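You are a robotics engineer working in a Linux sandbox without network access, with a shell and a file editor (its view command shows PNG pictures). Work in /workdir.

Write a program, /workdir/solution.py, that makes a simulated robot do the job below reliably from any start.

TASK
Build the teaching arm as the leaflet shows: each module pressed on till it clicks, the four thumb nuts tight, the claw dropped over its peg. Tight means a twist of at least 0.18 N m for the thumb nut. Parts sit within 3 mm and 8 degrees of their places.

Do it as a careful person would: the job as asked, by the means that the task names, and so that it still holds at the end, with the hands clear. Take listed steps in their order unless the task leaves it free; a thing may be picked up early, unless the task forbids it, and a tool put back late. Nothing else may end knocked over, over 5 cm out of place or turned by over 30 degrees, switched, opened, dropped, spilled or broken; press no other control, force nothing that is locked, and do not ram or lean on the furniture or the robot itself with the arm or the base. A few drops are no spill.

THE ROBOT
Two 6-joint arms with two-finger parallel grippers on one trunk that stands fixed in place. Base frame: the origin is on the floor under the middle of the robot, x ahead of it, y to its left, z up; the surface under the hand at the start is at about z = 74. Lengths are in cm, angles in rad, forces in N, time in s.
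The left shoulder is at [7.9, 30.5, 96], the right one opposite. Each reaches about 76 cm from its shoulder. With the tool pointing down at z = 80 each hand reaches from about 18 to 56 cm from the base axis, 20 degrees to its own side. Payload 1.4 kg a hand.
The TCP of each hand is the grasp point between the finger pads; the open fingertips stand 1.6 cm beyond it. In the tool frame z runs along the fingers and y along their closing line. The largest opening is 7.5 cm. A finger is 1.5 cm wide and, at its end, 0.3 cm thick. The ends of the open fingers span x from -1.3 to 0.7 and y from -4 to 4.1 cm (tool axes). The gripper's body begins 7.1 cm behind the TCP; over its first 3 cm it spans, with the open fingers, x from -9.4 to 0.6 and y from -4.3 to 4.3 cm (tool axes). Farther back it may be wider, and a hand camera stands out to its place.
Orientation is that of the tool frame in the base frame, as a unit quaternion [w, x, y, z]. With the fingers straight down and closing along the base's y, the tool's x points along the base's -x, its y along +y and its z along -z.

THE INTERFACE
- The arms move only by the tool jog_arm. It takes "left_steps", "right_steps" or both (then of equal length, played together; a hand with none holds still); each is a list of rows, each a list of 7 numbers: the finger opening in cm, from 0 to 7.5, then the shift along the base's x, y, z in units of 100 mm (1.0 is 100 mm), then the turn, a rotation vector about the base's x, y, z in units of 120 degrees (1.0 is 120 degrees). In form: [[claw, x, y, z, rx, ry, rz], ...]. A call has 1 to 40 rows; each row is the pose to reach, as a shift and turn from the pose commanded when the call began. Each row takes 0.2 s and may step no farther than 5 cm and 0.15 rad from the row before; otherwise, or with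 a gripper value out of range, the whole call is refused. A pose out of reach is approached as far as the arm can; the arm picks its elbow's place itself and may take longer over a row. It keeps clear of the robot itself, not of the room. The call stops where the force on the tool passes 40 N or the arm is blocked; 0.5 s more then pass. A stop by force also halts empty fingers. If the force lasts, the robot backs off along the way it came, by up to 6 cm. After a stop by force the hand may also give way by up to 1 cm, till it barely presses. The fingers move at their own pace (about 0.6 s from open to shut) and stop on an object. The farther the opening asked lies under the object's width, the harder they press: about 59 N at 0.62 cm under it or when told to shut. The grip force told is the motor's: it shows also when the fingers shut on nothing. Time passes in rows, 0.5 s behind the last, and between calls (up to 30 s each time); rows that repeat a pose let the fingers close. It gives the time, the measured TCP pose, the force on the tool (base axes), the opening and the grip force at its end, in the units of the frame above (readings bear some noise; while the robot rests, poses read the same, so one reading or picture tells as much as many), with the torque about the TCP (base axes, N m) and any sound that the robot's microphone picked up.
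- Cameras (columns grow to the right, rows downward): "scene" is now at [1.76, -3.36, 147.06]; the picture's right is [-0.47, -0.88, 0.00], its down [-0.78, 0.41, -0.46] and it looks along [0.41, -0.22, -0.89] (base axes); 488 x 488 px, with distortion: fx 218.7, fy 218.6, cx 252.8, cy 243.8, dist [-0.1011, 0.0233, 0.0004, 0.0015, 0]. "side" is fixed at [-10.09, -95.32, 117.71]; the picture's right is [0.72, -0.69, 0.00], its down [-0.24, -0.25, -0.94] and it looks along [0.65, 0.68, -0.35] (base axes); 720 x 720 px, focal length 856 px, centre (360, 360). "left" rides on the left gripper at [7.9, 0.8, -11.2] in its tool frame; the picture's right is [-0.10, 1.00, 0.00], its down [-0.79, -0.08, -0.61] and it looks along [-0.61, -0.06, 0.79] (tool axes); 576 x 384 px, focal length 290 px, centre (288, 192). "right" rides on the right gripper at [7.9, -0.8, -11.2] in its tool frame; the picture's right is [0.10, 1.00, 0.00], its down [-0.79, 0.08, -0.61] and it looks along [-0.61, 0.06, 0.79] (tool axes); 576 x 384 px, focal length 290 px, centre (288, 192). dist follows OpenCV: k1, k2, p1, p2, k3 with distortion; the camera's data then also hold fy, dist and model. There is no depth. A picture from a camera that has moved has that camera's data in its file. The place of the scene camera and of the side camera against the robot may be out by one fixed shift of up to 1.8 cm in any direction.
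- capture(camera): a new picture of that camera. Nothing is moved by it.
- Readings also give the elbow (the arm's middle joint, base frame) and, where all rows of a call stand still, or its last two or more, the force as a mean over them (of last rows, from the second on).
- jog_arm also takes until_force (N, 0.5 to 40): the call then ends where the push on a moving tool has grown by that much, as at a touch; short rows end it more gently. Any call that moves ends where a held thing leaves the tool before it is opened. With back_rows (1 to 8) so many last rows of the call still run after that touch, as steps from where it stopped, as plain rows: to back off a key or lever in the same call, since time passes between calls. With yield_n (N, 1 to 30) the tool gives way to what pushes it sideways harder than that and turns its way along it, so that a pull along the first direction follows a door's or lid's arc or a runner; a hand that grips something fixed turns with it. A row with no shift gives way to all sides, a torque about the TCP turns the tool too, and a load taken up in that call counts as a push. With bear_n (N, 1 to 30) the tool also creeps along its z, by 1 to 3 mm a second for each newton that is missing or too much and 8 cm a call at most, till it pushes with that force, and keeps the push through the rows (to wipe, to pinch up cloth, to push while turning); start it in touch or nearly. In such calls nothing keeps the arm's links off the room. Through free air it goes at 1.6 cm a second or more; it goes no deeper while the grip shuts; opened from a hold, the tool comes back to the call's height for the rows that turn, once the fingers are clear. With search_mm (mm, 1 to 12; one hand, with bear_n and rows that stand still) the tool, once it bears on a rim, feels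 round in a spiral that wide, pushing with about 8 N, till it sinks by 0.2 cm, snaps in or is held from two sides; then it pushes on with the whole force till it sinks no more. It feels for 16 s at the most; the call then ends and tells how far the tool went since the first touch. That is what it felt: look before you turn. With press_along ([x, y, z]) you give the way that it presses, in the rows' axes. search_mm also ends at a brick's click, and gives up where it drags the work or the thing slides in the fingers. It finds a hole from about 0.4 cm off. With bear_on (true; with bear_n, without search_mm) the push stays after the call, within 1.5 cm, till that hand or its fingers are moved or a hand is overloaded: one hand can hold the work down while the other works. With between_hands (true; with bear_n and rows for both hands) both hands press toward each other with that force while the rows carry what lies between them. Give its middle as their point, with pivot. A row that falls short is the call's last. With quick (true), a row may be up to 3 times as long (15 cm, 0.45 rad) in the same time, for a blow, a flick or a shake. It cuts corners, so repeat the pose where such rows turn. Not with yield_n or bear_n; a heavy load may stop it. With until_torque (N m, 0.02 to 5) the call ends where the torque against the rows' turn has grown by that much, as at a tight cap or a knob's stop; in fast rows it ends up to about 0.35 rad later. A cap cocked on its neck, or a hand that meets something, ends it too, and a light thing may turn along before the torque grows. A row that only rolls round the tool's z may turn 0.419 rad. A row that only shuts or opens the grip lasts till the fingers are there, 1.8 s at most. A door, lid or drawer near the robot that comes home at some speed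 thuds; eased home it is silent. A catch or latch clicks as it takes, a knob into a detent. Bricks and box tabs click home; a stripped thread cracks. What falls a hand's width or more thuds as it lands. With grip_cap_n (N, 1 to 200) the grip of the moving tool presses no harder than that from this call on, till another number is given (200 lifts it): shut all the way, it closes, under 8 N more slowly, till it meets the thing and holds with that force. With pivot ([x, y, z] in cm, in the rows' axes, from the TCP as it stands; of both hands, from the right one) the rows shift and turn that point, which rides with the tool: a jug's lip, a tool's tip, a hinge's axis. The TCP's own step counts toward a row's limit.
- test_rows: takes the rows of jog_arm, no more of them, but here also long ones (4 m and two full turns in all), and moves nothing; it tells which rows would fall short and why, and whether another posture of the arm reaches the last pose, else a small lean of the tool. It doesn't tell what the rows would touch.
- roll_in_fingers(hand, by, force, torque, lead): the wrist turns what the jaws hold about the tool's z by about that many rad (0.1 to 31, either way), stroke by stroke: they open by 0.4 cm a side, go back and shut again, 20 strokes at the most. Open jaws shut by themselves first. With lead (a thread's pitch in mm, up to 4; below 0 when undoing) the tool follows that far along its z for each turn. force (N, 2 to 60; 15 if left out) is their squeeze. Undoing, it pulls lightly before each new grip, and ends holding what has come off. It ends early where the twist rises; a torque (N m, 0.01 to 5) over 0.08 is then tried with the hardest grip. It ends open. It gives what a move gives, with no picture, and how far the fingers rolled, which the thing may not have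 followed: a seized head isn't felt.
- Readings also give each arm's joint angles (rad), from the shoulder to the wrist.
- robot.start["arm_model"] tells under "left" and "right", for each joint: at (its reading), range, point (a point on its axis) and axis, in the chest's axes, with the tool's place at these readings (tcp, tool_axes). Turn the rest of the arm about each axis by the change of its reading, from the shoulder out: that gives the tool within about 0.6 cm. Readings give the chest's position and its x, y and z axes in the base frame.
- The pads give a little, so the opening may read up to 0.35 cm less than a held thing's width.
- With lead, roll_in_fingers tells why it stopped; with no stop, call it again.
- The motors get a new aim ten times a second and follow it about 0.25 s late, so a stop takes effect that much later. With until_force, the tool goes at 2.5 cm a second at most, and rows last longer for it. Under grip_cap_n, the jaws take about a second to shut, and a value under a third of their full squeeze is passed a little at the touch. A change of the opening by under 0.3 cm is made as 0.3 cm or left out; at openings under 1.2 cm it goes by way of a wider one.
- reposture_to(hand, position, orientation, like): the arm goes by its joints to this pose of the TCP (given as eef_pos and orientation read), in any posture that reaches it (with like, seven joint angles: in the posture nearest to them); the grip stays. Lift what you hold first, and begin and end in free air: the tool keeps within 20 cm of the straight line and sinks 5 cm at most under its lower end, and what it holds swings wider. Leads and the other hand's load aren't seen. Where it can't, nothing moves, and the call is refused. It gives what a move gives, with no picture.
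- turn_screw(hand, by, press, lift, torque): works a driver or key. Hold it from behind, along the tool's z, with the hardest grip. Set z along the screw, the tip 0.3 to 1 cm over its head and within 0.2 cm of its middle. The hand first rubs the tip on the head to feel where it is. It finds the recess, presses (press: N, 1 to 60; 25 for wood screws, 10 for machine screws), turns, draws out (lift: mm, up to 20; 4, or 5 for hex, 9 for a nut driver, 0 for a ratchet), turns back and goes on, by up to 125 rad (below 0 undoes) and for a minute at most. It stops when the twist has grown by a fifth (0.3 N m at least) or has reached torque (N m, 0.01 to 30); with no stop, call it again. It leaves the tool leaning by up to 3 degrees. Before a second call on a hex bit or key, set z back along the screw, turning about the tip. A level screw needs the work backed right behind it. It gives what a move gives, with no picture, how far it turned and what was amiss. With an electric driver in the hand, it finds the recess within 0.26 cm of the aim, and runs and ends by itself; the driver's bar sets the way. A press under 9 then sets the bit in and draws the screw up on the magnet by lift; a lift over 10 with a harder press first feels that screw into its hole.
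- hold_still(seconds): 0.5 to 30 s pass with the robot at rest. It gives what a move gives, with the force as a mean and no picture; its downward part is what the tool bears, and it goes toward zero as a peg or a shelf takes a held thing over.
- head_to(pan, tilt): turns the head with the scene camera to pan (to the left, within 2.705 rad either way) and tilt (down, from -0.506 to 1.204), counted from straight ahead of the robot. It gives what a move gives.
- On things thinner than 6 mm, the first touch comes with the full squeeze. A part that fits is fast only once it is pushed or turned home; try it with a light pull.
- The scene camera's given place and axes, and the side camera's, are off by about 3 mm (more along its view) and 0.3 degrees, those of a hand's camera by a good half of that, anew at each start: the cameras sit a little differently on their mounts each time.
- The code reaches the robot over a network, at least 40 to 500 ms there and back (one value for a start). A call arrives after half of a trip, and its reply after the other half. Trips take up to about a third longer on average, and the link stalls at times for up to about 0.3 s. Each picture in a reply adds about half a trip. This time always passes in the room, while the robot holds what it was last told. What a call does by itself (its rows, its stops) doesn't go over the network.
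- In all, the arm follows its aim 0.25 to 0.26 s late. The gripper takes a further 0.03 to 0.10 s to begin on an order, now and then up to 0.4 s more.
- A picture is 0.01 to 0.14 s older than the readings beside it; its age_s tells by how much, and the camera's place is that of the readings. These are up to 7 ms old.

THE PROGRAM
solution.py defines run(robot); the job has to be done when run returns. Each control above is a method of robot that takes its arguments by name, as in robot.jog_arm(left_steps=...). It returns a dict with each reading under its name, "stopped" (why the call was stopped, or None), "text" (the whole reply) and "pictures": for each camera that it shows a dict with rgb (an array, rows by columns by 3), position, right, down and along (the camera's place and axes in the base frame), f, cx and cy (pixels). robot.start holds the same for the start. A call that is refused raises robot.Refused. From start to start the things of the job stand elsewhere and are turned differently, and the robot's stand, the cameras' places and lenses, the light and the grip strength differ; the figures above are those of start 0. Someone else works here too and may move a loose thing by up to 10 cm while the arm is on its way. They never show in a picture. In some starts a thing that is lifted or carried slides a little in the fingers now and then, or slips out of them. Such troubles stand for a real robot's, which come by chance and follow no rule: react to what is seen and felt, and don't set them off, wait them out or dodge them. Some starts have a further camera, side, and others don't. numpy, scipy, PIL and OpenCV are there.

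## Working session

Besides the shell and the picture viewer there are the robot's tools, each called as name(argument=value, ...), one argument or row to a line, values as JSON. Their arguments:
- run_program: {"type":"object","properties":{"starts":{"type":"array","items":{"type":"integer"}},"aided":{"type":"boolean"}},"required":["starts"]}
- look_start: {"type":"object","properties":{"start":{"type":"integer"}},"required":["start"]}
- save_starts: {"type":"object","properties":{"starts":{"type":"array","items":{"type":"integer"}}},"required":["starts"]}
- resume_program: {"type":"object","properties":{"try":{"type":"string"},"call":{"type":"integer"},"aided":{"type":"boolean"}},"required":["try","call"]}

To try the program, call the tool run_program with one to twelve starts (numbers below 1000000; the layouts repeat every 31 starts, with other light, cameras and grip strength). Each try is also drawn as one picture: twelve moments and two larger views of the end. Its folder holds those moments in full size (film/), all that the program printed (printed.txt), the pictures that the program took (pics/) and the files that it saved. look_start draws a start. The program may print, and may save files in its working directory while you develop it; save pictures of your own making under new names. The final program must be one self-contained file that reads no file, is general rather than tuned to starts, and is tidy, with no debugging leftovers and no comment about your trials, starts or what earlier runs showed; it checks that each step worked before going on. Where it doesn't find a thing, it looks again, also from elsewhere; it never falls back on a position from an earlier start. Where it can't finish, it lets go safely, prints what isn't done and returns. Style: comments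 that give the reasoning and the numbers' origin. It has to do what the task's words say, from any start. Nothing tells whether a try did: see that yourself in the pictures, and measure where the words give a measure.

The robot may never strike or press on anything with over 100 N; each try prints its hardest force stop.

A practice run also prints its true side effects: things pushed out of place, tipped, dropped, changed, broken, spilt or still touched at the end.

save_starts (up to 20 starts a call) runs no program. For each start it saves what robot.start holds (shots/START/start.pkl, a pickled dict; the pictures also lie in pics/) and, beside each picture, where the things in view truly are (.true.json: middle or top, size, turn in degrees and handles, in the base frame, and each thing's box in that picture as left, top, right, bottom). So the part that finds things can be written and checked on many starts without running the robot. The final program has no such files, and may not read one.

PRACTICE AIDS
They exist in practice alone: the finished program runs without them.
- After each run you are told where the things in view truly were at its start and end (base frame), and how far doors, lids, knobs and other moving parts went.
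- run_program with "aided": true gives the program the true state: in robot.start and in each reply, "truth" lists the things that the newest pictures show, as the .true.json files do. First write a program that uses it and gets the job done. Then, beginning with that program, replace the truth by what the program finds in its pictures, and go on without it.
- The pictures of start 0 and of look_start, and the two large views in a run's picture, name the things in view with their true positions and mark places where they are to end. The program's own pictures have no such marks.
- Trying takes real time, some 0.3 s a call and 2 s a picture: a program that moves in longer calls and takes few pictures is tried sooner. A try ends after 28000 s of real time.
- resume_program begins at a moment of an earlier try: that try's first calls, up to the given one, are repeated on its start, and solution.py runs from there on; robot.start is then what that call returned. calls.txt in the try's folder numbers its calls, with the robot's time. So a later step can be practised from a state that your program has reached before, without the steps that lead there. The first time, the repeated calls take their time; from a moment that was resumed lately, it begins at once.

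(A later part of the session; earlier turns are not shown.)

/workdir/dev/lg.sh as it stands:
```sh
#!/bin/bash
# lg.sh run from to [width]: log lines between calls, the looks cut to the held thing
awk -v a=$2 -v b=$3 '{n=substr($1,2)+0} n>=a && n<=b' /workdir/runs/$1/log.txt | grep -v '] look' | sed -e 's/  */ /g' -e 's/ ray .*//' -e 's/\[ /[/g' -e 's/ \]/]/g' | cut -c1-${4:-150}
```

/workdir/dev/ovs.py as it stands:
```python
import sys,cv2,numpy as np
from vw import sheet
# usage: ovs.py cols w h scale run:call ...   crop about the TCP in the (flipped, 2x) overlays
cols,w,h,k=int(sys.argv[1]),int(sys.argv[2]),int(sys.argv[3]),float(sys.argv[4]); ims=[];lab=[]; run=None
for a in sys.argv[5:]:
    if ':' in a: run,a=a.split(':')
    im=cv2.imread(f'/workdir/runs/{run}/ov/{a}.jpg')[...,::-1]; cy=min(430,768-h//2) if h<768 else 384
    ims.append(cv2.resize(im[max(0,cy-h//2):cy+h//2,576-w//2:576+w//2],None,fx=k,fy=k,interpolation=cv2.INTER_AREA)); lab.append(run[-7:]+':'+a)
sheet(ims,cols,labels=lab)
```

```bash
cd /workdir; wc -l src/*.py; ls runs | tail -14; cat src/f_world.py
```

```text
   292 src/a_geometry.py
    77 src/b_shapes.py
   214 src/c_vision.py
   196 src/d_belief.py
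   291 src/e_arm.py
   330 src/f_world.py
   434 src/g_plan.py
   728 src/h_job.py
  2562 total
034_start3011
035_start218
035_start219
035_start221
035_start224
035_start226
035_start228
035_start230
035_start233
035_start236
035_start240
035_start243
035_start247
tmp


# ---------------------------------------------------------------- finding and following things

TRAY_SLOTS = {f'{kind} {n + 1}': pose((7.5 - 5 * n, y, TRAY_TOP))
              for kind, y in (('spacer', 2.8), ('nut', -2.8)) for n in range(4)}
# Large and many-coloured things are sought first, so that small ones can't be seen in them.
SOUGHT = ['base', 'leaflet', 'tray', 'deck', 'board', 'battery', 'radio', 'disc', 'forearm',
          'upper', 'claw', 'shoulder', 'servo', 'elbow', 'head']
PLATEAUS = {'tray': TRAY_TOP, 'stand': STAND_TOP, 'base': BASE_TOP, 'deck': .55}
# The kit is laid out with its x to the robot's right, give or take 45 degrees.
LAID_OUT = about(2, np.arange(-145, -30, 11) * DEG)
ALL_ROUND = about(2, np.arange(0, 360, 12) * DEG)
HALF_TURN = pose(yaw=np.pi)
FLAT_STEPS = [0, 1, 5]          # the ways in which a thing can move on a level surface
# The leaflet is found by its foot, with a strip of table before it.
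LEAFLET_FOOT = Shape(Shape([box(WHITE, (0, 9), 41.5, (-.2, 0))]).placed(
    pose(R=about(1, -LEAFLET_SLOPE))) + [box(TABLE, (-2.5, 0), 41.5, (0, .1))])
# The share of a thing's expected edges that shows when it is where it is thought to be is
# about 0.8, and under 0.4 when it is not.
SURE, LIKELY, ASTRAY = .6, .5, .45


def best_pose(evidence, shape, poses, spread, rounds=5, views=1):
    """The best of the poses in the given pictures, bettered by ever smaller random steps.

    spread gives the steps' axes and sizes, a row for each. Returns a merit (1: the whole shape
    shows in its own colours, in that many views at least) and the pose.
    """
    def score(poses, thinning=1):
        return sum(np.array(e.score(shape, poses, thinning)) for e in evidence)

    if len(poses) > 100:
        rough = np.concatenate([score(poses[i:i + 500], 5)[0] for i in range(0, len(poses), 500)])
        poses = poses[np.argsort(-rough)[:100]]
    chance, middle = np.random.default_rng(0), pose(shape.middle)
    for size in .65 ** np.arange(rounds + 1):
        scores = score(poses)
        best, (gain, shown, whole) = poses[scores[0].argmax()], scores[:, scores[0].argmax()]
        steps = size * chance.normal(size=(40, len(spread))) @ spread
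        steps[0] = 0
        poses = np.array([nudged(best @ middle, step) for step in steps]) @ inv(middle)
    return gain / 3 / max(shown, .8 * views * whole / len(evidence)), best


class World:
    """The arms and the things on the table, kept up to date from hand-camera pictures."""

    def __init__(self, robot):
        self.kalman = Filter()
        self.arms = [Arm(robot, side, self.kalman) for side in ('right', 'left')]
        self.things = {name: Thing(self.kalman, name)
                       for name in SOUGHT + ['stand'] + list(TRAY_SLOTS)}
        for name, slot in TRAY_SLOTS.items():
            self[name].rest_on(self['tray'], slot, spread6(.04, .02, .5, 0))
        self['stand'].rest_on(self['deck'], pose(-UP * STAND_TOP), spread6(.05, 0, 0, 1))

    def __getitem__(self, name):
        return self.things[name]

    def known(self, but=()):
        return [t for t in self.things.values() if t.known and t not in but]

    def family(self, thing):
        """The thing and all that stands on it."""
        return [t for t in self.things.values()
                if t is thing or t.found and thing in t.chain() and t.name != 'stand']

    def ground(self, places):
        """The height of the level surface under each place."""
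        level = np.full(len(places), TABLE_Z)
        for thing in self.known():
            if thing.name in PLATEAUS:
                inside = (abs(move(inv(thing.pose), places)[:, :2]) < thing.shape.high[:2]).all(1)
                level[inside] = np.maximum(level[inside], thing.pose[2, 3] + PLATEAUS[thing.name])
        return level

    # ---- following

    def study(self, arm, view):
        """Updates all from a picture; returns how well it bears out each thing that it shows."""
        things = [t for t in self.known() if t.name not in ('leaflet', 'stand')]
        supports = {}
        while True:
            others = self.known(but=things)
            step, drop, edges = fit_edges(self.kalman, view, arm.camera, things, lambda: [
                (t.shape, t.pose) for t in others] + arm.hand_items())
            clear = {t: e.support() for t, e in edges.items() if e.trust.sum() > 8}
            supports.update(clear)
            astray = [t for t in clear if clear[t] < ASTRAY]
            if not astray:
                self.kalman.settle(drop)
                self.edges = edges; snap(self, arm, view, supports)     #DEV
                return supports
            self.kalman.shift(-step)
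            things = [t for t in things if t not in astray]

    def shown(self, thing, supports):
        return max(supports.get(t, 0) for t in self.family(thing))

    def confirm(self, arm, view, supports, thing):
        """Makes sure that the picture shows the thing, and what it stands on, where they are."""
        for doubted in dict.fromkeys([thing.chain()[-1], thing]):
            if self.shown(doubted, supports) >= SURE:
                continue
            if self.relock(arm, view, doubted) or self.find(arm, view, doubted):
                supports = self.study(arm, view)
            elif self.shown(doubted, supports) < LIKELY:
                doubted.found = False
                raise Setback(f'the {doubted.name} is not where it was')
        for stray, support in supports.items():
            near = np.linalg.norm(stray.pose[:3, 3] - arm.tool.pose[:3, 3]) < 25
            if support < .25 and near and stray.parent is None and stray is not thing:
                self.find(arm, view, stray)

    def follow_held(self, arm, view):
        """As study, allowing that the thing in the hand has slid along the pads."""
        thing, before = arm.held, self.kalman.save()
        supports = self.study(arm, view)
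        # With too few of its edges in sight, a wrong place would do as well as the right one.
        if thing not in supports:
            return supports
        if supports[thing] < max(SURE, .88 * thing.support):
            steady = self.kalman.save()
            self.kalman.restore(before)
            slide = np.array([.4, .03, .4, DEG, 10 * DEG, DEG])
            self.kalman.loosen(thing, slide)
            slid = self.study(arm, view)
            if slid.get(thing, 0) < ASTRAY and self.relock(arm, view, thing, 2 * slide):
                slid = self.study(arm, view)
            if slid.get(thing, 0) > max(SURE - .05, supports[thing] + .04):
                log('   SLID', fmt(step_between(before[1][self.kalman.members.index(thing)]['local'], thing.local)), supports.get(thing), slid[thing])   #DEV
                supports = slid
            else:
                self.kalman.restore(steady)
        thing.support = supports[thing]
        return supports

    # ---- searching

    def evidence(self, arm, view, but=()):
        return Evidence(view, arm.camera.pose,
                        [(t.shape, t.pose) for t in self.known(but)] + arm.hand_items())

    def whole_shape(self, thing):
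        family = self.family(thing)
        if len(family) == 1:
            return thing.shape
        return Shape([solid for t in family for solid in t.shape.placed(inv(thing.pose) @ t.pose)])

    def may_lie_at(self, spots):
        """Whether spots are within an arm's 76 cm, and not at the leaflet with its white margin."""
        reach = np.min([np.linalg.norm((spots - arm.foot)[:, :2], axis=1) for arm in self.arms], 0)
        free = (reach < 77) & (spots[:, 0] > 20)
        if self['leaflet'].known:
            x, y, _ = move(inv(self['leaflet'].pose), spots).T
            free &= (x < 0) | (abs(y) > 23)
        return free

    def search(self, thing, evidence, turns, levels, near=None):
        """Where the thing shows best in the pictures, lying on one of the levels; and how well."""
        shape = self.whole_shape(thing)
        cell = .3 + .06 * shape.radius
        poses, spots_at = [], {}
        for R, level in itertools.product(turns, levels):
            height = round(level + np.ptp(shape.extent(R[2])) / 2, 2)
            if (level, height) not in spots_at:
                spots = np.vstack([e.spots(shape, height) for e in evidence])[:, :2]
                spots = cell * np.unique((spots / cell).round(), axis=0)
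                spots = np.c_[spots, np.full(len(spots), height)]
                keep = self.may_lie_at(spots)
                if near is not None:
                    keep &= np.linalg.norm((spots - near)[:, :2], axis=1) < 2.5
                if thing.name not in PLATEAUS:
                    keep &= abs(self.ground(spots) - level) < .1
                spots_at[level, height] = spots[keep]
            poses.append(pose(spots_at[level, height] - R @ shape.middle, R))
        poses = np.concatenate(poses)
        if not len(poses):
            return 0, None
        return best_pose(evidence, shape, poses, np.diag(spread6(.6 * cell, 0, 0, 6))[FLAT_STEPS])

    def relock(self, arm, view, thing, spread=None):
        """Catches a thing that is a little farther off than its edges can be followed."""
        spread = spread6(1, .3 if thing.parent else 0, 0, 8) if spread is None else spread
        saved, shape = self.kalman.save(), self.whole_shape(thing)
        axes = thing.parent.pose[:3, :3] if thing.parent else np.eye(3)
        steps = np.diag(np.hypot(spread, spread6(0, .3, 0, 0))) @ np.kron(np.eye(2), axes.T)
        poses = np.array([nudged(thing.pose, step)
                          for step in np.random.default_rng(0).normal(size=(400, 6)) @ steps])
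        _, T = best_pose([self.evidence(arm, view, self.family(thing))], shape, poses, steps / 2)
        seen = inv(arm.camera.pose) @ T
        self.kalman.loosen(thing, spread)
        if thing is not arm.held:
            self.kalman.loosen(arm, .1 * np.array(arm.ERROR_SPREAD))
        thing.found = True
        thing.insist(arm.camera, seen, [.2, .2, .6] + [4 * DEG] * 3)
        return self.accept(arm, view, thing, saved, SURE)

    def find(self, arm, view, thing, rests=(0,), least=SURE, close_ups=()):
        """Searches the picture for a thing that has been moved and lies in one of these ways.

        Given the evidence of close-ups, it searches these, and only around the thing's last place.
        """
        saved, last = self.kalman.save(), thing.pose
        thing.found = False
        shape, evidence = self.whole_shape(thing), close_ups or [self.evidence(arm, view)]
        near = move(last, shape.middle) if close_ups else None
        levels = [TABLE_Z] + [t.pose[2, 3] + PLATEAUS[t.name] for t in self.known()
                              if t.name in PLATEAUS and thing.name not in ('base', 'tray')]
        if thing.name == 'deck':
            levels = [TABLE_Z, TABLE_Z + STAND_TOP]
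        finds = []
        for rest in rests:
            merit, T = self.search(thing, evidence, ALL_ROUND @ RESTS[rest], levels, near)
            if merit > .2:
                # Most parts look the same after half a turn: take the lesser turn then.
                pair = np.array([T, T @ pose(shape.middle) @ HALF_TURN @ pose(-shape.middle)])
                gains = sum(e.score(shape, pair)[0] for e in evidence)
                lesser = (pair[:, :3, :3] * last[:3, :3]).sum((1, 2)).argmax()
                # Where two ways to lie look alike, upright is the likelier.
                finds.append((gains[0] * (.96 if rest else 1),
                              pair[lesser if gains[1] > .93 * gains[0] else 0]))
        log('   find', thing.name, [(rest_of(T), round(float(g), 1)) for g, T in finds])   #DEV
        for _, T in sorted(finds, key=lambda find: -find[0])[:2]:
            # A nut's two faces look alike, so it is taken to have turned the lesser way too.
            if thing.kind == 'nut' and T[:3, 2] @ last[:3, 2] < 0:
                T = shape.overturned(T)
            # Toppled, or on another thing, it may well be propped up on something.
            level = lean_of(T) < .1 and T[2, 3] < TABLE_Z + .1
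            thing.rest_on(None, T, spread6(1, .05, .5, 6) if level else spread6(1, .4, 5, 6))
            if self.accept(arm, view, thing, saved, least):
                return True
        self.kalman.restore(saved)
        return False

    def accept(self, arm, view, thing, saved, least):
        """Keeps a guess at a thing's place if the picture's edges bear it out."""
        support = self.shown(thing, self.study(arm, view))
        log('   guess', thing.name, round(float(support), 2), thing.pose[:3, 3], rest_of(thing.pose), round(yaw_of(thing.pose) / DEG))   #DEV
        if support < least:
            self.kalman.restore(saved)
        return support >= least

    def read_peg(self, arm, view, disc):
        """Only its small peg shows how the round disc is turned, so that takes a near picture."""
        to_camera = inv(arm.camera.pose)
        poses, fits = disc.pose @ pose(yaw=np.arange(-90, 90, 4) * DEG), []
        for T in to_camera @ poses:
            edges = Edges(view, [(DISC_PEG, T), (DISC_BODY, T)], 0, to_camera @ pose(UP * TABLE_Z), 3)
            if edges.count:
                edges.system(T, .7)
            fits.append(edges.support() if edges.count else 0)
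        T = poses[np.argmax(np.roll(fits, -1) + 2 * np.array(fits) + np.roll(fits, 1))]
        if T[1, 0] > 0:
            T = T @ HALF_TURN
        log('   peg', round(yaw_of(disc.pose) / DEG), round(yaw_of(T) / DEG))   #DEV
        if abs(step_between(disc.pose, T)[5]) > 4.5 * DEG:
            disc.rest_on(None, T, spread6(.2, .05, .5, 5))
            self.study(arm, view)

    # ---- the first look round

    @staticmethod
    def take_tint(arm, views):
        """Takes the table's colour from the pictures' top rows, which show little else."""
        tint = np.median(np.vstack([view.features[:100:3, ::3] for view in views]), (0, 1))
        arm.table_tint = arm.table_tint + tint
        for view in views:
            view.features -= tint

    def sight_base(self, arm, view):
        arm.recall(view)
        base = self['base']
        return self.search(base, [self.evidence(arm, view, but=[base])], LAID_OUT, [TABLE_Z])

    def survey(self, shots):
        """Finds every thing from pictures (arm, view) of the whole table."""
        base, lying = self['base'], spread6(1, .02, .1, 6)
        # The base's known shape first tells each arm how far off its readings are.
        for arm in self.arms:
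            views = [view for owner, view in shots if owner is arm]
            self.take_tint(arm, views)
            finds = [self.sight_base(arm, view) for view in views]
            order = np.argsort([-merit for merit, _ in finds])
            merit, T = finds[order[0]]
            log('base merits', arm.side, np.array([m for m, _ in finds]))   #DEV
            if merit > .15:
                arm.recall(views[order[0]])
                seen = inv(arm.camera.pose) @ T
                if not base.known:
                    base.rest_on(None, T, spread6(10, .02, .1, 60))
                base.insist(arm.camera, seen, [.6, .6, 2.] + [6 * DEG] * 3)
                for k in order:
                    arm.recall(views[k])
                    self.study(arm, views[k])
        evidence = []
        for arm, view in shots:
            arm.recall(view)
            evidence.append(self.evidence(arm, view))
        for name in SOUGHT[1:]:
            thing = self[name]
            if name == 'leaflet':
                # It stands behind the base, facing the robot.
                poses = np.array([pose(base.pose[:3, 3] + [x, y, 0], yaw=yaw * DEG)
                                  for x in range(10, 34, 2) for y in range(-15, 16, 3)
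                                  for yaw in (-8, 0, 8)])
                finds = [(1, best_pose(evidence, LEAFLET_FOOT, poses,
                                       np.diag(lying)[FLAT_STEPS])[1])]
            else:
                level = TABLE_Z + (STAND_TOP if name == 'deck' else 0)
                finds = [self.search(thing, [e], LAID_OUT, [level]) for e in evidence]
                # A look-alike seldom shows at the same spot from elsewhere.
                finds = [best_pose(evidence, self.whole_shape(thing), T[None],
                                   np.diag(lying)[FLAT_STEPS] / 2, rounds=2, views=2)
                         for merit, T in finds if merit > .2]
            merit, T = max(finds, key=lambda find: find[0], default=(0, None))
            thing.merit = round(float(merit), 2)   #DEV
            if merit > 0:
                before = self.known()
                thing.rest_on(None, T, lying)
                for e in evidence:
                    e.explain([(t.shape, t.pose) for t in self.known(but=before)])
        for arm, view in shots:
            arm.recall(view)
            for thing, support in self.study(arm, view).items():
                thing.support = max(thing.support, support)
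        log('survey', {n: (getattr(self[n], 'merit', 0), round(float(self[n].support), 2)) for n in SOUGHT})   #DEV
        for name in SOUGHT[2:]:
            self[name].found &= self[name].support > ASTRAY
```

```bash
cd /workdir; sed -n 1,330p src/h_job.py
```

```text
# ---------------------------------------------------------------- setting a part on

class Hunt:
    """Where a socket may truly take its peg, given where it was seen to stand on the rim."""

    STEP = .02
    GRID = np.stack(np.meshgrid(*[np.arange(-15, 16) * STEP] * 2), -1)
    PLAY = .06          # the clearance of the kit's joints, and about the scatter of a move

    def __init__(self, cov):
        self.odds = np.exp(-.5 * (self.GRID @ np.linalg.inv(cov) * self.GRID).sum(-1))

    def missed(self, at):
        self.odds *= 1 - .75 * np.exp(-(abs(self.GRID - at).max(-1) / self.PLAY) ** 4)

    def best(self):
        chance = cv2.GaussianBlur(self.odds, (0, 0), self.PLAY / self.STEP)
        return self.GRID.reshape(-1, 2)[chance.argmax()]


def watch(world, arm, touched=False):
    """A picture with a part in the hand. A touch bends the arm in ways that it doesn't read."""
    thing, kalman = arm.held, world.kalman
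    kalman.loosen(thing, [.01, .005, .01, .1 * DEG, .25 * DEG, .1 * DEG])
    if touched:
        kalman.loosen(arm.tool, spread6(.08, .08, .25, .25))
        kalman.loosen(world['base'], spread6(.03, 0, 0, .2))
    view = arm.capture()
    return view, world.follow_held(arm, view)


def let_go(arm, opening, distance, rest=None, ease=None):
    """Opens and draws back along the fingers from the pose rest, after easing to a command."""
    arm.held = None
    rest, ease = arm.tool.pose if rest is None else rest, arm.aim if ease is None else ease
    poses = np.array(arm.line([back(rest, distance)], 1.1, start=rest))
    rows = [ease] * 3 + arm.rows_for(poses[arm.room(arm.joints_for(poses)) > -.05])
    arm.jog(rows + rows[-1:], [arm.opening] * 2 + [opening] * (len(rows) - 1))
    arm.unsettle(0)


class Fitting:
    """Sets the part that a hand holds onto its seat."""

    # Blur makes the held part look a little larger, and so nearer to the camera, than it is.
    NEARER = .04

    def __init__(self, world, part, plan, engaged):
        self.world, self.part, self.plan, self.arm = world, part, plan, plan.arm
        self.thing, self.host = world[part.name], world[part.host]
        self.seat = part.seat @ plan.spin
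        self.aside = np.zeros(2)
        # Whether the part is on its peg, and the pose and command at which the hand leaves it.
        self.engaged, self.rest, self.ease = engaged, None, None

    def in_hand(self):
        ray = unit(self.thing.local[:3, 3] - self.arm.camera.local[:3, 3])
        return pose(self.NEARER * ray) @ self.thing.local

    def goal(self, height, aside=None, twist=0.):
        """The tool's pose that has the part this high over its seat."""
        aside = self.aside if aside is None else aside
        return (self.host.pose @ pose((*aside, height)) @ self.seat @ pose(yaw=twist)
                @ inv(self.in_hand()))

    def see(self, touched=False):
        """The part's shift from its seat, from a new picture."""
        view, supports = watch(self.world, self.arm, touched)
        if not touched:
            self.world.confirm(self.arm, view, supports, self.world['base'])
        if self.thing.support < .3 and not self.engaged:
            raise Setback('it does not show in the hand')
        T = inv(self.host.pose) @ self.arm.tool.pose @ self.in_hand()
        log('  see', sys._getframe(1).f_code.co_name, 'T' if touched else 'F', fmt(step_between(self.seat, T)), 'F', self.arm.force, 'aim', self.aside, 'ray', unit(move(inv(self.host.pose), self.thing.pose[:3, 3]) - move(inv(self.host.pose), self.arm.camera.pose[:3, 3])))   #DEV
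        return T[:3, 3] - self.seat[:3, 3]

    def bear(self, force):
        return self.arm.give(-UP * force, self.thing.pose[:3, 3])

    def enter(self):
        """Gets the socket over its peg: aims by eye, lowers, and tries again after a miss.

        The joints have no chamfer and little more play than a move of the arm scatters.
        """
        arm, depth = self.arm, self.part.depth
        self.see()
        hunt = None
        for _ in range(12):
            # Coming from above leaves the joints' friction as it will be on the way down.
            over = [self.goal(depth + 1.2)] if hunt else []
            for _ in range(3):
                arm.steer(*over, self.goal(depth + .7), stride=.6)
                over, shift = [], self.see()
                if np.linalg.norm(shift[:2] - self.aside) < .35 and shift[2] > depth + .2:
                    break
            if not hunt:
                slopes = self.thing.within(self.host)[1][:2]
                hunt = Hunt(2 * slopes @ self.world.kalman.cov @ slopes.T + .04 ** 2 * np.eye(2))
            arm.steer(self.goal(depth + .45), self.goal(depth - .45), stride=.2, free=False)
            for may_slide in (self.plan.grip.hold.width > 1.38, False):
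                shift = self.see(touched=True)
                if self.is_in(shift):
                    return
                if shift[2] < depth + .15:
                    hunt.missed(shift[:2])
                self.aside = hunt.best()
                if not may_slide or shift[2] > depth + .35:
                    break
                self.slide(shift[:2])
        raise Setback('it does not go onto its seat')

    def is_in(self, shift):
        if self.part.kind == 'nut':
            return self.over_stud(shift) and self.catch_thread(shift)
        self.engaged = shift[2] < self.part.depth - .18 and np.linalg.norm(shift[:2]) < .35
        if self.engaged:
            self.aside = .7 * shift[:2]
        return self.engaged

    def slide(self, start):
        """Drags the part from the rim across the socket's place and back, bearing on it lightly.

        The soft arm winds up by about half a centimetre before the part follows.
        """
        way = self.aside - start
        far = np.linalg.norm(way) + .55
        spots = [start + unit(way) * s for s in np.r_[np.arange(.1, far, .11), far, far]]
        poses = [self.goal(self.part.depth - .1, spot) for spot in spots + [self.aside]]
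        self.arm.jog([q + self.bear(3.5) for q in self.arm.rows_for(poses)])

    def over_stud(self, shift):
        """A picture tells least about distance, so only the miss across the line of sight counts."""
        miss = shift - UP * min(shift[2], self.part.depth)
        sight = unit((self.thing.pose - self.arm.camera.pose)[:3, 3]) @ self.host.pose[:3, :3]
        return miss[2] < .2 and np.linalg.norm(np.cross(miss, sight)) < .12

    def catch_thread(self, shift):
        """Gives the nut its first turn, and tries with a light pull whether it has taken."""
        arm, aside, low = self.arm, .7 * shift[:2], shift[2] - .1
        rows = arm.rows_for([self.goal(low, aside, FIRST_TURN * k / 7) for k in range(1, 8)])
        self.engaged, self.rest, self.ease = True, self.goal(low, aside, FIRST_TURN), rows[-1]
        arm.jog([q + self.bear(4) for q in rows + rows[-1:]])
        height = self.see(touched=True)[2]
        # Its faces look alike, but the thread takes from only one; else it slides down the stud.
        if height < self.part.depth / 2:
            self.engaged, self.thing.local = False, self.thing.shape.overturned(self.thing.local)
            raise Setback('it is upside down', blame=False)
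        # This raises a loose nut by about 0.4 cm.
        arm.jog([arm.rows_for([raised(self.rest, .16)])[0] - self.bear(3.5)] * 2)
        self.engaged = self.see(touched=True)[2] < height + .15
        return self.engaged

    def push(self):
        """Pushes the part home: till it clicks, or as hard as its kind needs."""
        arm, part = self.arm, self.part
        # The stiffest click takes 24 N, and the arm stops by itself at 40 N.
        enough = {'spacer': 0, 'claw': 0, 'deck': 8, 'battery': 20}.get(part.kind, 29)
        for _ in range(4):
            self.rest = self.goal(0)
            rows = arm.rows_for(arm.line([self.rest], .45))
            # Friction leaves the hand bearing a little at that command, so it can't undo a click.
            self.ease, rows = rows[-1], [q + self.bear(2.5) for q in rows]
            force, goal = 2.5, min(enough, 20) + 2
            while goal < 56:
                rows += [self.ease + self.bear(f) for f in np.arange(goal, force, -6)[::-1]]
                arm.jog(rows + rows[-1:])
                log('  push', goal, arm.force, arm.clicks, fmt(step_between(self.rest, arm.tool.pose)))   #DEV
                if arm.clicks or arm.force[2] > enough - 1 or enough < 10:
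                    break
                rows, force, goal = [], goal, goal + np.clip(enough + 2 - arm.force[2], 3, 8)
            if arm.clicks:
                return
            if enough > 10:
                arm.jog([self.ease + self.bear(4)] * 2)
            shift = self.see(touched=True)
            # A spacer drops the last bit by itself.
            if shift[2] < (.7 if part.kind == 'spacer' else .13) and not part.clicks:
                return
            if shift[2] < .13 and self.holds_fast():
                return
            if shift[2] > part.depth - .1:
                self.engaged = False
                break
            self.wiggle(shift[2])
        raise Setback('it does not go home')

    def holds_fast(self):
        self.arm.jog([self.arm.rows_for([self.goal(.15)])[0] - self.bear(2.5)] * 3)
        return self.see(touched=True)[2] < .15

    def wiggle(self, height):
        """Frees a part that sticks on its way down."""
        angles = np.arange(1, 17) * np.pi / 4
        poses = [self.goal(height - .1, .3 * np.array([np.cos(a), np.sin(a)]), DEG * np.sin(a / 2))
                 for a in angles] + [self.goal(height - .1, np.zeros(2))]
        self.arm.jog([q + self.bear(5) for q in self.arm.rows_for(poses)])
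        self.aside = np.zeros(2)

    def leave(self, height, doubt):
        """Lets go of the part on its peg, and looks at how high it has stayed."""
        thing = self.thing
        thing.rest_on(self.host, raised(self.seat, height), spread6(.07, doubt, .7, 1.5))
        self.world.kalman.loosen(self.world['base'], spread6(.1, 0, 0, .6))
        let_go(self.arm, self.plan.release, self.plan.grip.standoff - 1, self.rest, self.ease)
        support = self.world.study(self.arm, self.arm.capture()).get(thing, SURE)
        log('  released', fmt(step_between(self.seat, thing.local)), round(float(support), 2), 'clicks', self.arm.clicks)   #DEV
        # A click is proof enough, and a spacer can't leave its stud.
        if support < .3 and not self.arm.clicks and self.part.kind != 'spacer':
            thing.found = False
            raise Setback('it does not show on its seat')

    def run(self):
        arm, part = self.arm, self.part
        arm.clicks = 0
        try:
            if not self.engaged:
                self.enter()
            if part.kind != 'nut':
                self.push()
        except Setback:
            # Moving off with a part that is on its peg would drag the whole base along.
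            if self.engaged:
                self.rest = self.ease = None
                self.thing.fitted = part.kind in ('nut', 'spacer') or arm.clicks > 0
                self.leave({'nut': part.depth, 'spacer': 0}.get(part.kind, part.depth / 2), .3)
            else:
                arm.steer(raised(arm.tool.pose, 2.), free=False)
            raise
        self.thing.fitted = True
        self.leave(part.depth - .08 if part.kind == 'nut' else 0, .15)


# ---------------------------------------------------------------- running a nut down

class Tightening:
    """Turns a nut that has caught its thread, stroke by stroke, till it is tight.

    The pads slip on the nut at about 0.012 N m for each newton of squeeze. That limits the twist
    to less than what would turn the whole base on the table (about 0.6 N m).
    """

    WIDTH, OPEN = 2.45, 4.4
    # A free nut reads up to 0.13 N m from the joints' friction; tight is 0.18 more than that.
    FREE, TIGHT = .17, .33
    # In long sweeps the joints trail their commands by this much more than in small steps.
    FRICTION = 1.8

    def __init__(self, world, part, swing, squeeze):
        self.world, self.part, self.swing, self.arm = world, part, swing, swing.arm
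        self.nut, self.squeeze, self.firm = world[part.name], squeeze, 40
        self.middle = self.heading = (swing.first + swing.last) / 2

    def height(self):
        return self.nut.local[2, 3] - self.part.seat[2, 3]

    def at(self, heading):
        """The tool's pose; while the nut stands high there is room to take it lower down."""
        seat = raised(self.part.seat, max(self.height(), 0) / 2)
        return self.swing.at(move(self.world['base'].pose, seat[:3, 3]), heading)

    def arc(self, end):
        """The rows that swing the hand on to this heading."""
        count = int(np.ceil(abs(end - self.heading) / self.swing.stride))
        headings, self.heading = np.linspace(self.heading, end, count + 1), end
        return self.arm.rows_for(self.at(headings), self.FRICTION)

    def see(self):
        """Takes a picture; returns how far the hand is from where it should be."""
        world, arm = self.world, self.arm
        world.kalman.loosen(self.nut, spread6(.005, .05, .1, 0))
        world.kalman.loosen(arm.tool, spread6(.08, .08, .25, .25))
        world.kalman.loosen(world['base'], spread6(.1, 0, 0, .6))
        view = arm.capture()
        world.confirm(arm, view, world.study(arm, view), world['base'])
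        log('  nut %.2f'%self.height(), 'F', arm.force, 'off', fmt(step_between(self.at(self.heading), arm.tool.pose)), 'base', world['base'].pose[:2, 3], '%.1f'%(yaw_of(world['base'].pose) / DEG), 'offset', arm.offset / DEG)   #DEV
        return np.linalg.norm(step_between(self.at(self.heading), arm.tool.pose)[:3])

    def come_in(self):
        """Comes along the fingers from free air, which shows what the commands are off by."""
        arm = self.arm
        arm.steer(back(self.at(self.heading), 4.5), back(self.at(self.heading), 2.5), stride=1.2)
        arm.steer(self.at(self.heading), free=False)

    def return_to(self, heading):
        """Opens, swings back and sees that the fingers stand on either side of the nut's axis.

        A tilted fingertip reaches down beside the nut only with one corner, so half a centimetre
        off it would squeeze the nut's rim and ride up on it.
        """
        arm = self.arm
        rows = self.arc(heading)
        arm.jog([arm.aim] + rows[1:] + rows[-1:], self.OPEN, quick=True)
        for attempt in range(6):
            miss = self.see()
            if miss > .8 or miss > .35 and attempt == 2:
                self.come_in()
                continue
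            arm.offset += .6 * (arm.aim - arm.q - arm.drag - arm.offset)
            if miss < .35:
                return
            arm.steer(self.at(heading), free=False)
        raise Setback('the fingers do not come to stand beside it')

    def turn_to(self, heading, force, **manner):
        """Grips and turns; returns the twist at the end. The squeeze is full 0.62 cm under."""
        arm, rows = self.arm, self.arc(heading)
        opening = self.WIDTH - .62 * force / self.squeeze
        arm.jog(rows[:1] + rows + rows[-1:], [self.OPEN] + [opening] * (len(rows) + 1), quick=True,
                **manner)
        log('  turned', 'tq', arm.torque, 'grip', arm.squeeze, arm.gap, 'F', arm.force, 'off', fmt(step_between(self.at(self.heading), arm.tool.pose)))   #DEV
        return arm.torque[2]

    def stroke(self):
        """One long turn with a light grip; returns whether the nut may have come to its seat.

        Pads that slip on it for long would walk off it, so a rising twist ends the turn.
        """
        arm, low = self.arm, self.height() < .2
        self.return_to(self.swing.first)
        try:
            twist = self.turn_to(self.swing.last, 27, **({'until_torque': .12} if low else {}))
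        except Stopped:
            turned = yaw_of(arm.tool.pose @ inv(self.at(self.middle)))
            log('  stopped at', round(turned / DEG), 'tq', arm.torque, 'grip', arm.squeeze, arm.gap, 'F', arm.force)   #DEV
            self.heading = self.middle + turned
            return True
        return arm.squeeze < 7 or low and twist > self.FREE
```

```bash
cd /workdir; bash dev/lg.sh 035_start218 78 130 200
```

```text
[79 138s] approach (0.61 0.34 -2.06|-0.1 -0.1 0.4) moved (-0.01 0.00 0.00|-0.0 -0.0 0.4)
[80 141s] gripped 1.33 57.4 [-0.7 -0.2 3.4] (-0.24 0.00 0.00|0.1 0.3 -0.2)
[82 143s] lifted (0.05 -0.00 -0.00|0.1 -0.1 -0.0) 0.76 1.33
[84 149s] see enter F (-0.41 -0.26 3.10|0.0 0.2 0.9) F [0.3 -0.6 2.7] aim [0. 0.]
[86 151s] see enter F (0.04 0.05 1.22|-0.3 -0.2 -0.3) F [-7.8 -2.3 0.] aim [0. 0.]
[88 154s] see enter T (0.06 -0.19 0.70|0.1 -0.2 -0.3) F [2.5 0.7 10.4] aim [0. 0.]
[90 157s] see enter T (0.06 -0.20 0.72|-0.5 -0.3 -0.3) F [4.3 0.8 8.9] aim [0. 0.]
[92 159s] see enter F (0.03 0.05 1.13|-0.1 -0.3 -0.2) F [0.3 0.5 1.9] aim [0. 0.]
[94 162s] see enter T (0.01 -0.04 0.46|0.2 -0.2 -0.2) F [4.6 0.8 6.4] aim [0. 0.]
[96 165s] see enter T (0.01 -0.04 0.50|-0.3 -0.2 -0.0) F [6.5 1. 3.7] aim [0. 0.04]
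[98 167s] see enter F (-0.05 -0.18 0.90|-0.6 0.1 0.1) F [3.9 1.1 0.5] aim [0. 0.06]
[100 170s] see enter T (-0.00 -0.04 0.62|0.1 -0.0 0.0) F [2. 0.4 2.9] aim [0. 0.06]
[102 174s] see enter T (-0.00 -0.05 0.53|-0.4 0.0 -0.0) F [5.6 0.7 3.3] aim [0. 0.06]
[104 176s] see enter F (-0.03 0.06 1.34|0.0 0.0 0.0) F [4.6 0.9 0.5] aim [0. 0.08]
[106 179s] see enter T (-0.03 0.27 0.74|0.4 0.1 0.0) F [-3.2 -2. 4.6] aim [0. 0.08]
[108 182s] see enter T (-0.03 0.25 0.75|0.7 -0.1 0.0) F [-7.4 -2.2 3.7] aim [0. 0.08]
[110 184s] see enter F (-0.03 0.10 1.31|-0.1 -0.1 0.1) F [4. 0.7 1.3] aim [0. 0.08]
[112 187s] see enter T (-0.03 0.23 0.73|0.0 -0.1 0.1) F [-0.9 -1.5 5.3] aim [0. 0.08]
[114 190s] see enter T (-0.04 0.22 0.74|0.2 -0.0 0.1) F [-6.4 -2.6 3.5] aim [0. 0.06]
[116 193s] see enter F (-0.10 -0.15 1.18|-0.4 0.2 -0.1) F [5.3 1. 0.6] aim [0. 0.06]
[118 196s] see enter T (-0.16 0.43 0.74|0.4 0.2 0.0) F [-1.6 -0.7 4.2] aim [0. 0.06]
[120 199s] see enter T (-0.13 0.48 0.75|0.4 0.0 0.0) F [-7. -1.1 2.9] aim [0. 0.06]
[122 201s] see enter F (-0.10 0.18 1.12|-0.2 0.0 0.1) F [4.5 0.9 -0.1] aim [0. 0.06]
[124 204s] see enter T (-0.01 -0.06 0.52|-0.2 -0.1 0.0) F [4. 0.8 3.8] aim [0. 0.06]
[126 207s] see enter T (-0.02 -0.06 0.55|-0.5 -0.1 0.0) F [6.9 0.8 3.6] aim [0. 0.08]
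[128 210s] see enter F (-0.04 0.19 1.61|0.1 -0.1 0.1) F [1.6 0.3 1.2] aim [0. 0.08]
[130 213s] see enter T (-0.05 0.25 0.74|0.4 -0.0 0.1) F [4.5 0.8 9.5] aim [0. 0.08]
```

```bash
cd /workdir/dev; python ovs.py 2 576 384 1.3 035_start218:88 94 100 106; cat /workdir/src/b_shapes.py; bash lg.sh 035_start218 130 172 200
```

```text
# ---------------------------------------------------------------- the kit's shapes
# Sizes are in cm, measured in hand-camera pictures of the kit. Each shape has its origin in the
# middle of its underside (under its socket, if it has one) and its x along the base's when fitted.

BASE_TOP, TRAY_TOP, STAND_TOP = 1.385, .8, 1.4
STUDS = [(x, y) for y in (3.6, -3.6) for x in (-8.7, .3)]       # those far from the robot first
LEAFLET_SLOPE = 1.08


def seat_wall(x, y, length, width):
    """The low white wall around a module's seat on the base."""
    thick, z = .29, (BASE_TOP, 1.87)
    return ([box(WHITE, span(x, length), span(y + s * (width - thick) / 2, thick), z) for s in SIDES]
            + [box(WHITE, span(x + s * (length - thick) / 2, thick), span(y, width), z) for s in SIDES])


def claw_link(side, start, end):
    dx, dy = np.subtract(end, start)
    x, y = np.add(start, end) / 2
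    return box(GREY, span(x, np.hypot(dx, dy)), span(side * y, .59), (.02, 1.13),
               side * np.arctan2(dy, dx))


# A socket shows as a dark patch; it tells whether a fallen part lies upside down.
SOCKET = box(BLACK, 1.4, .9, (-.03, 0))
SHAPES = {kind: Shape(solids) for kind, solids in {
    'base': [box(SLATE, 21.76, 13., (.77, BASE_TOP)),
             *[rod(STEEL, .56, x, y, (BASE_TOP, 5.6)) for x, y in STUDS],
             *[rod(ALU, .56, x, y, (5.6, 6.38)) for x, y in STUDS],
             *seat_wall(-4.21, 0, 4.65, 2.67), *seat_wall(6.79, -3.79, 6.29, 3.69),
             *seat_wall(6.79, 3.02, 6.27, 4.67),
             *[rod(BLACK, 3.17, a * 9.48, b * 5.08, (0, .15)) for a in SIDES for b in SIDES]],
    'battery': [box(BLUE, 5.52, 2.93, (0, 1.78))],
    'board': [box(BLACK, 5.48, 3.91, (0, 1.35)), box(GREEN, 5.28, 3.7, (1.35, 1.44)),
              box(WHITE, span(1.39, 1.38), 2.37, (1.44, 1.71)),
              box(GOLD, span(1.39, .43), 1.55, (1.71, 2.34)),
              box(BLACK, span(-1.28, 1.36), span(-.08, 1.36), (1.44, 1.56)),
              box(WHITE, span(-1.31, 2.2), span(1.4, .59), (1.44, 1.62))],
    'radio': [box(RED, 1.35, 2.34, (0, 1.93)), box(ALU, .83, 1.66, (1.93, 1.97)),
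              box(BLACK, .5, 1.6, (-.03, 0))],
    'servo': [box(BLACK, 3.92, 1.93, (0, 1.11)), box(STEEL, 3.92, 1.93, (1.11, 2.29)),
              box(BLACK, 3.92, 1.93, (2.29, 3.5)), rod(WHITE, 1.48, 0, 0, (3.5, 4.42)),
              box(GOLD, .97, .55, (4.42, 5.22))],
    'spacer': [rod(MIRROR, 1.39, 0, 0, (0, 3.77)), rod(BLACK, .63, 0, 0, (-.01, 3.78))],
    'nut': [rod(GOLD, 2.58, 0, 0, (0, 1.235)), rod(ANY, .6, 0, 0, (-.01, 1.245))],
    'deck': [box(ORANGE, 11.08, 5.2, (0, .54)),
             *[box(ORANGE, span(s * 4.5, 2.18), 9.37, (0, .54)) for s in SIDES],
             *[rod(ANY, .68, a * 4.5, b * 3.6, (.53, .55)) for a in SIDES for b in SIDES],
             rod(ANY, 1.59, 0, 0, (.53, .55))],
    'disc': [rod(WHITE, 5.18, 0, 0, (0, 1.27)), box(GREY, 1.34, .79, (1.27, 2.16)),
             box(BLACK, 1.05, .65, (-.03, 0))],
    'shoulder': [box(ORANGE, 4.2, 2.4, (0, .79)), box(BLACK, 4.15, 2.34, (.79, 3.35)), SOCKET,
                 box(GREY, 1.36, .83, (3.35, 4.24)), rod(WHITE, 2.01, 0, (-1.4, 1.4), 2.08)],
    'upper': [*[box(ORANGE, 2.96, span(s * 1.33, .3), (0, 5.75)) for s in SIDES],
              box(SLATE, 2.74, 2.36, (0, 1.35)), box(GREY, 2.74, 2.36, (4.98, 5.75)),
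              box(GREY, 1.34, .84, (5.75, 6.63)),
              *[rod(ANY, 1.05, 0, span(s * 1.33, .32), z) for s in SIDES for z in (2.28, 3.99)]],
    'elbow': [box(BLACK, 3.15, 1.94, (0, 2.66)), box(GREY, 1.36, .83, (2.66, 3.54)),
              rod(WHITE, 1.5, 0, (-1.19, 1.19), 1.68)],
    'forearm': [box(ORANGE, 2.76, 2.38, (0, 1.74)), box(ORANGE, (1.38, 8.94), 1.93, (0, .45)), SOCKET,
                *[box(ORANGE, (1.38, 5.77), span(s * 1.05, .28), (0, 1.74)) for s in SIDES],
                box(GREY, 1.32, .81, (1.74, 2.63)), box(GREY, span(7.49, 1.36), .81, (.45, 1.34))],
    'head': [box(WHITE, 2.18, 2.57, (0, 2.35)), rod(BLACK, 1.25, (1.09, 1.57), 0, 1.57), SOCKET],
    'claw': [box(BLACK, 2.95, 3.31, (0, 1.97)),
             *[rod(WHITE, 1.39, .49, s * .8, (1.97, 2.19)) for s in SIDES],
             *[claw_link(s, (1.39, 1.31), (3.65, 2.28)) for s in SIDES],
             *[claw_link(s, (3.65, 2.28), (6., 1.41)) for s in SIDES]],
    'tray': [box(WHITE, 19.98, 9.95, (0, .7))],
    'stand': [box(WHITE, 10.35, 7.89, (0, .34)),
              *[box(WHITE, span(s * 4.5, .8), 7.89, (0, STAND_TOP - .05)) for s in SIDES]],
    'leaflet': [box(WHITE, (.5, 16.), 42., (0, .2)),
                *Shape([box(WHITE, (0, 30.), 41.5, (-.4, 0)), box(ANY, (.8, 29.2), 39.9, (0, .02))])
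                .placed(pose((0, 0, .3), about(1, -LEAFLET_SLOPE)))],
}.items()}
DISC_BODY, DISC_PEG = (Shape([solid]) for solid in SHAPES['disc'].solids[:2])
[130 213s] see enter T (-0.05 0.25 0.74|0.4 -0.0 0.1) F [4.5 0.8 9.5] aim [0. 0.08]
[132 216s] see enter T (-0.05 0.26 0.75|0.4 -0.0 0.1) F [-6.3 -2.4 5.9] aim [0. 0.08]
[134 218s] see enter F (-0.20 0.25 1.36|-0.0 0.3 0.1) F [0.9 -0.4 2.1] aim [0. 0.08]
[136 221s] see enter T (-0.15 -0.23 0.73|-0.0 0.0 0.1) F [2.1 1.1 11.9] aim [0. 0.08]
[138 225s] see enter T (-0.15 -0.23 0.73|-0.1 -0.2 0.1) F [4.2 0.4 8.5] aim [0. 0.08]
[140 227s] see enter F (-0.14 -0.29 0.88|-0.4 -0.2 0.1) F [5.7 2. 0.3] aim [0. 0.08]
[142 229s] see enter F (-0.15 0.17 1.35|0.3 -0.2 0.2) F [-4. -0.8 -1.3] aim [0. 0.08]
[144 232s] see enter T (-0.11 0.20 0.74|-0.1 -0.0 0.2) F [-5.2 -1.4 3.3] aim [0. 0.08]
[146 235s] see enter T (-0.07 0.23 0.75|-0.0 0.7 0.1) F [-6.2 -2.1 2.4] aim [0. 0.08]
[148 237s] see enter F (-0.11 -0.01 1.12|-0.8 0.1 0.2) F [3.5 0.3 -0.9] aim [0. 0.08]
[150 240s] see enter T (-0.05 0.17 0.75|0.1 -0.1 -0.0) F [2.9 0.3 5.2] aim [0. 0.08]
[152 243s] see enter T (-0.05 0.11 0.76|0.4 -0.0 -0.0) F [-8.4 -1.6 0.2] aim [0. 0.06]
[154 246s] see enter F (-0.02 0.38 1.68|0.6 -0.1 -0.0) F [-8.3 -1.7 0.5] aim [0.02 0.06]
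[156 249s] see enter T (-0.00 -0.30 0.72|-0.2 -0.1 0.1) F [2.5 0.3 12.4] aim [0.02 0.06]
[158 252s] see enter T (-0.01 -0.29 0.74|-0.4 0.2 0.1) F [2.7 0.4 9.] aim [0.02 0.06]
[159 255s] SETBACK radio it does not go onto its seat | fit:2522 set_on:2498 run:2053 enter:1946
[164 265s] down -0.1 [-3.5 -1.1 12.3] 2.1
[166 267s] ===== radio right 90 15 cost 0.1 3.8 2.8
[168 269s] find base [(0, 125.6)]
[168 269s] guess base 0.82 [49.47 -4.4 74.] 0 98
[168 269s] approach (0.73 0.47 -4.24|-0.3 0.1 0.4) moved (-0.03 0.01 0.01|-0.0 -0.0 0.0)
[170 272s] approach (0.55 0.18 -2.28|-0.3 0.1 0.2) moved (-0.03 0.01 0.01|-0.0 -0.0 0.1)
[171 276s] gripped 1.33 57.9 [-3. -1.1 1.5] (-0.24 -0.16 -0.09|-0.5 0.6 0.1)
```

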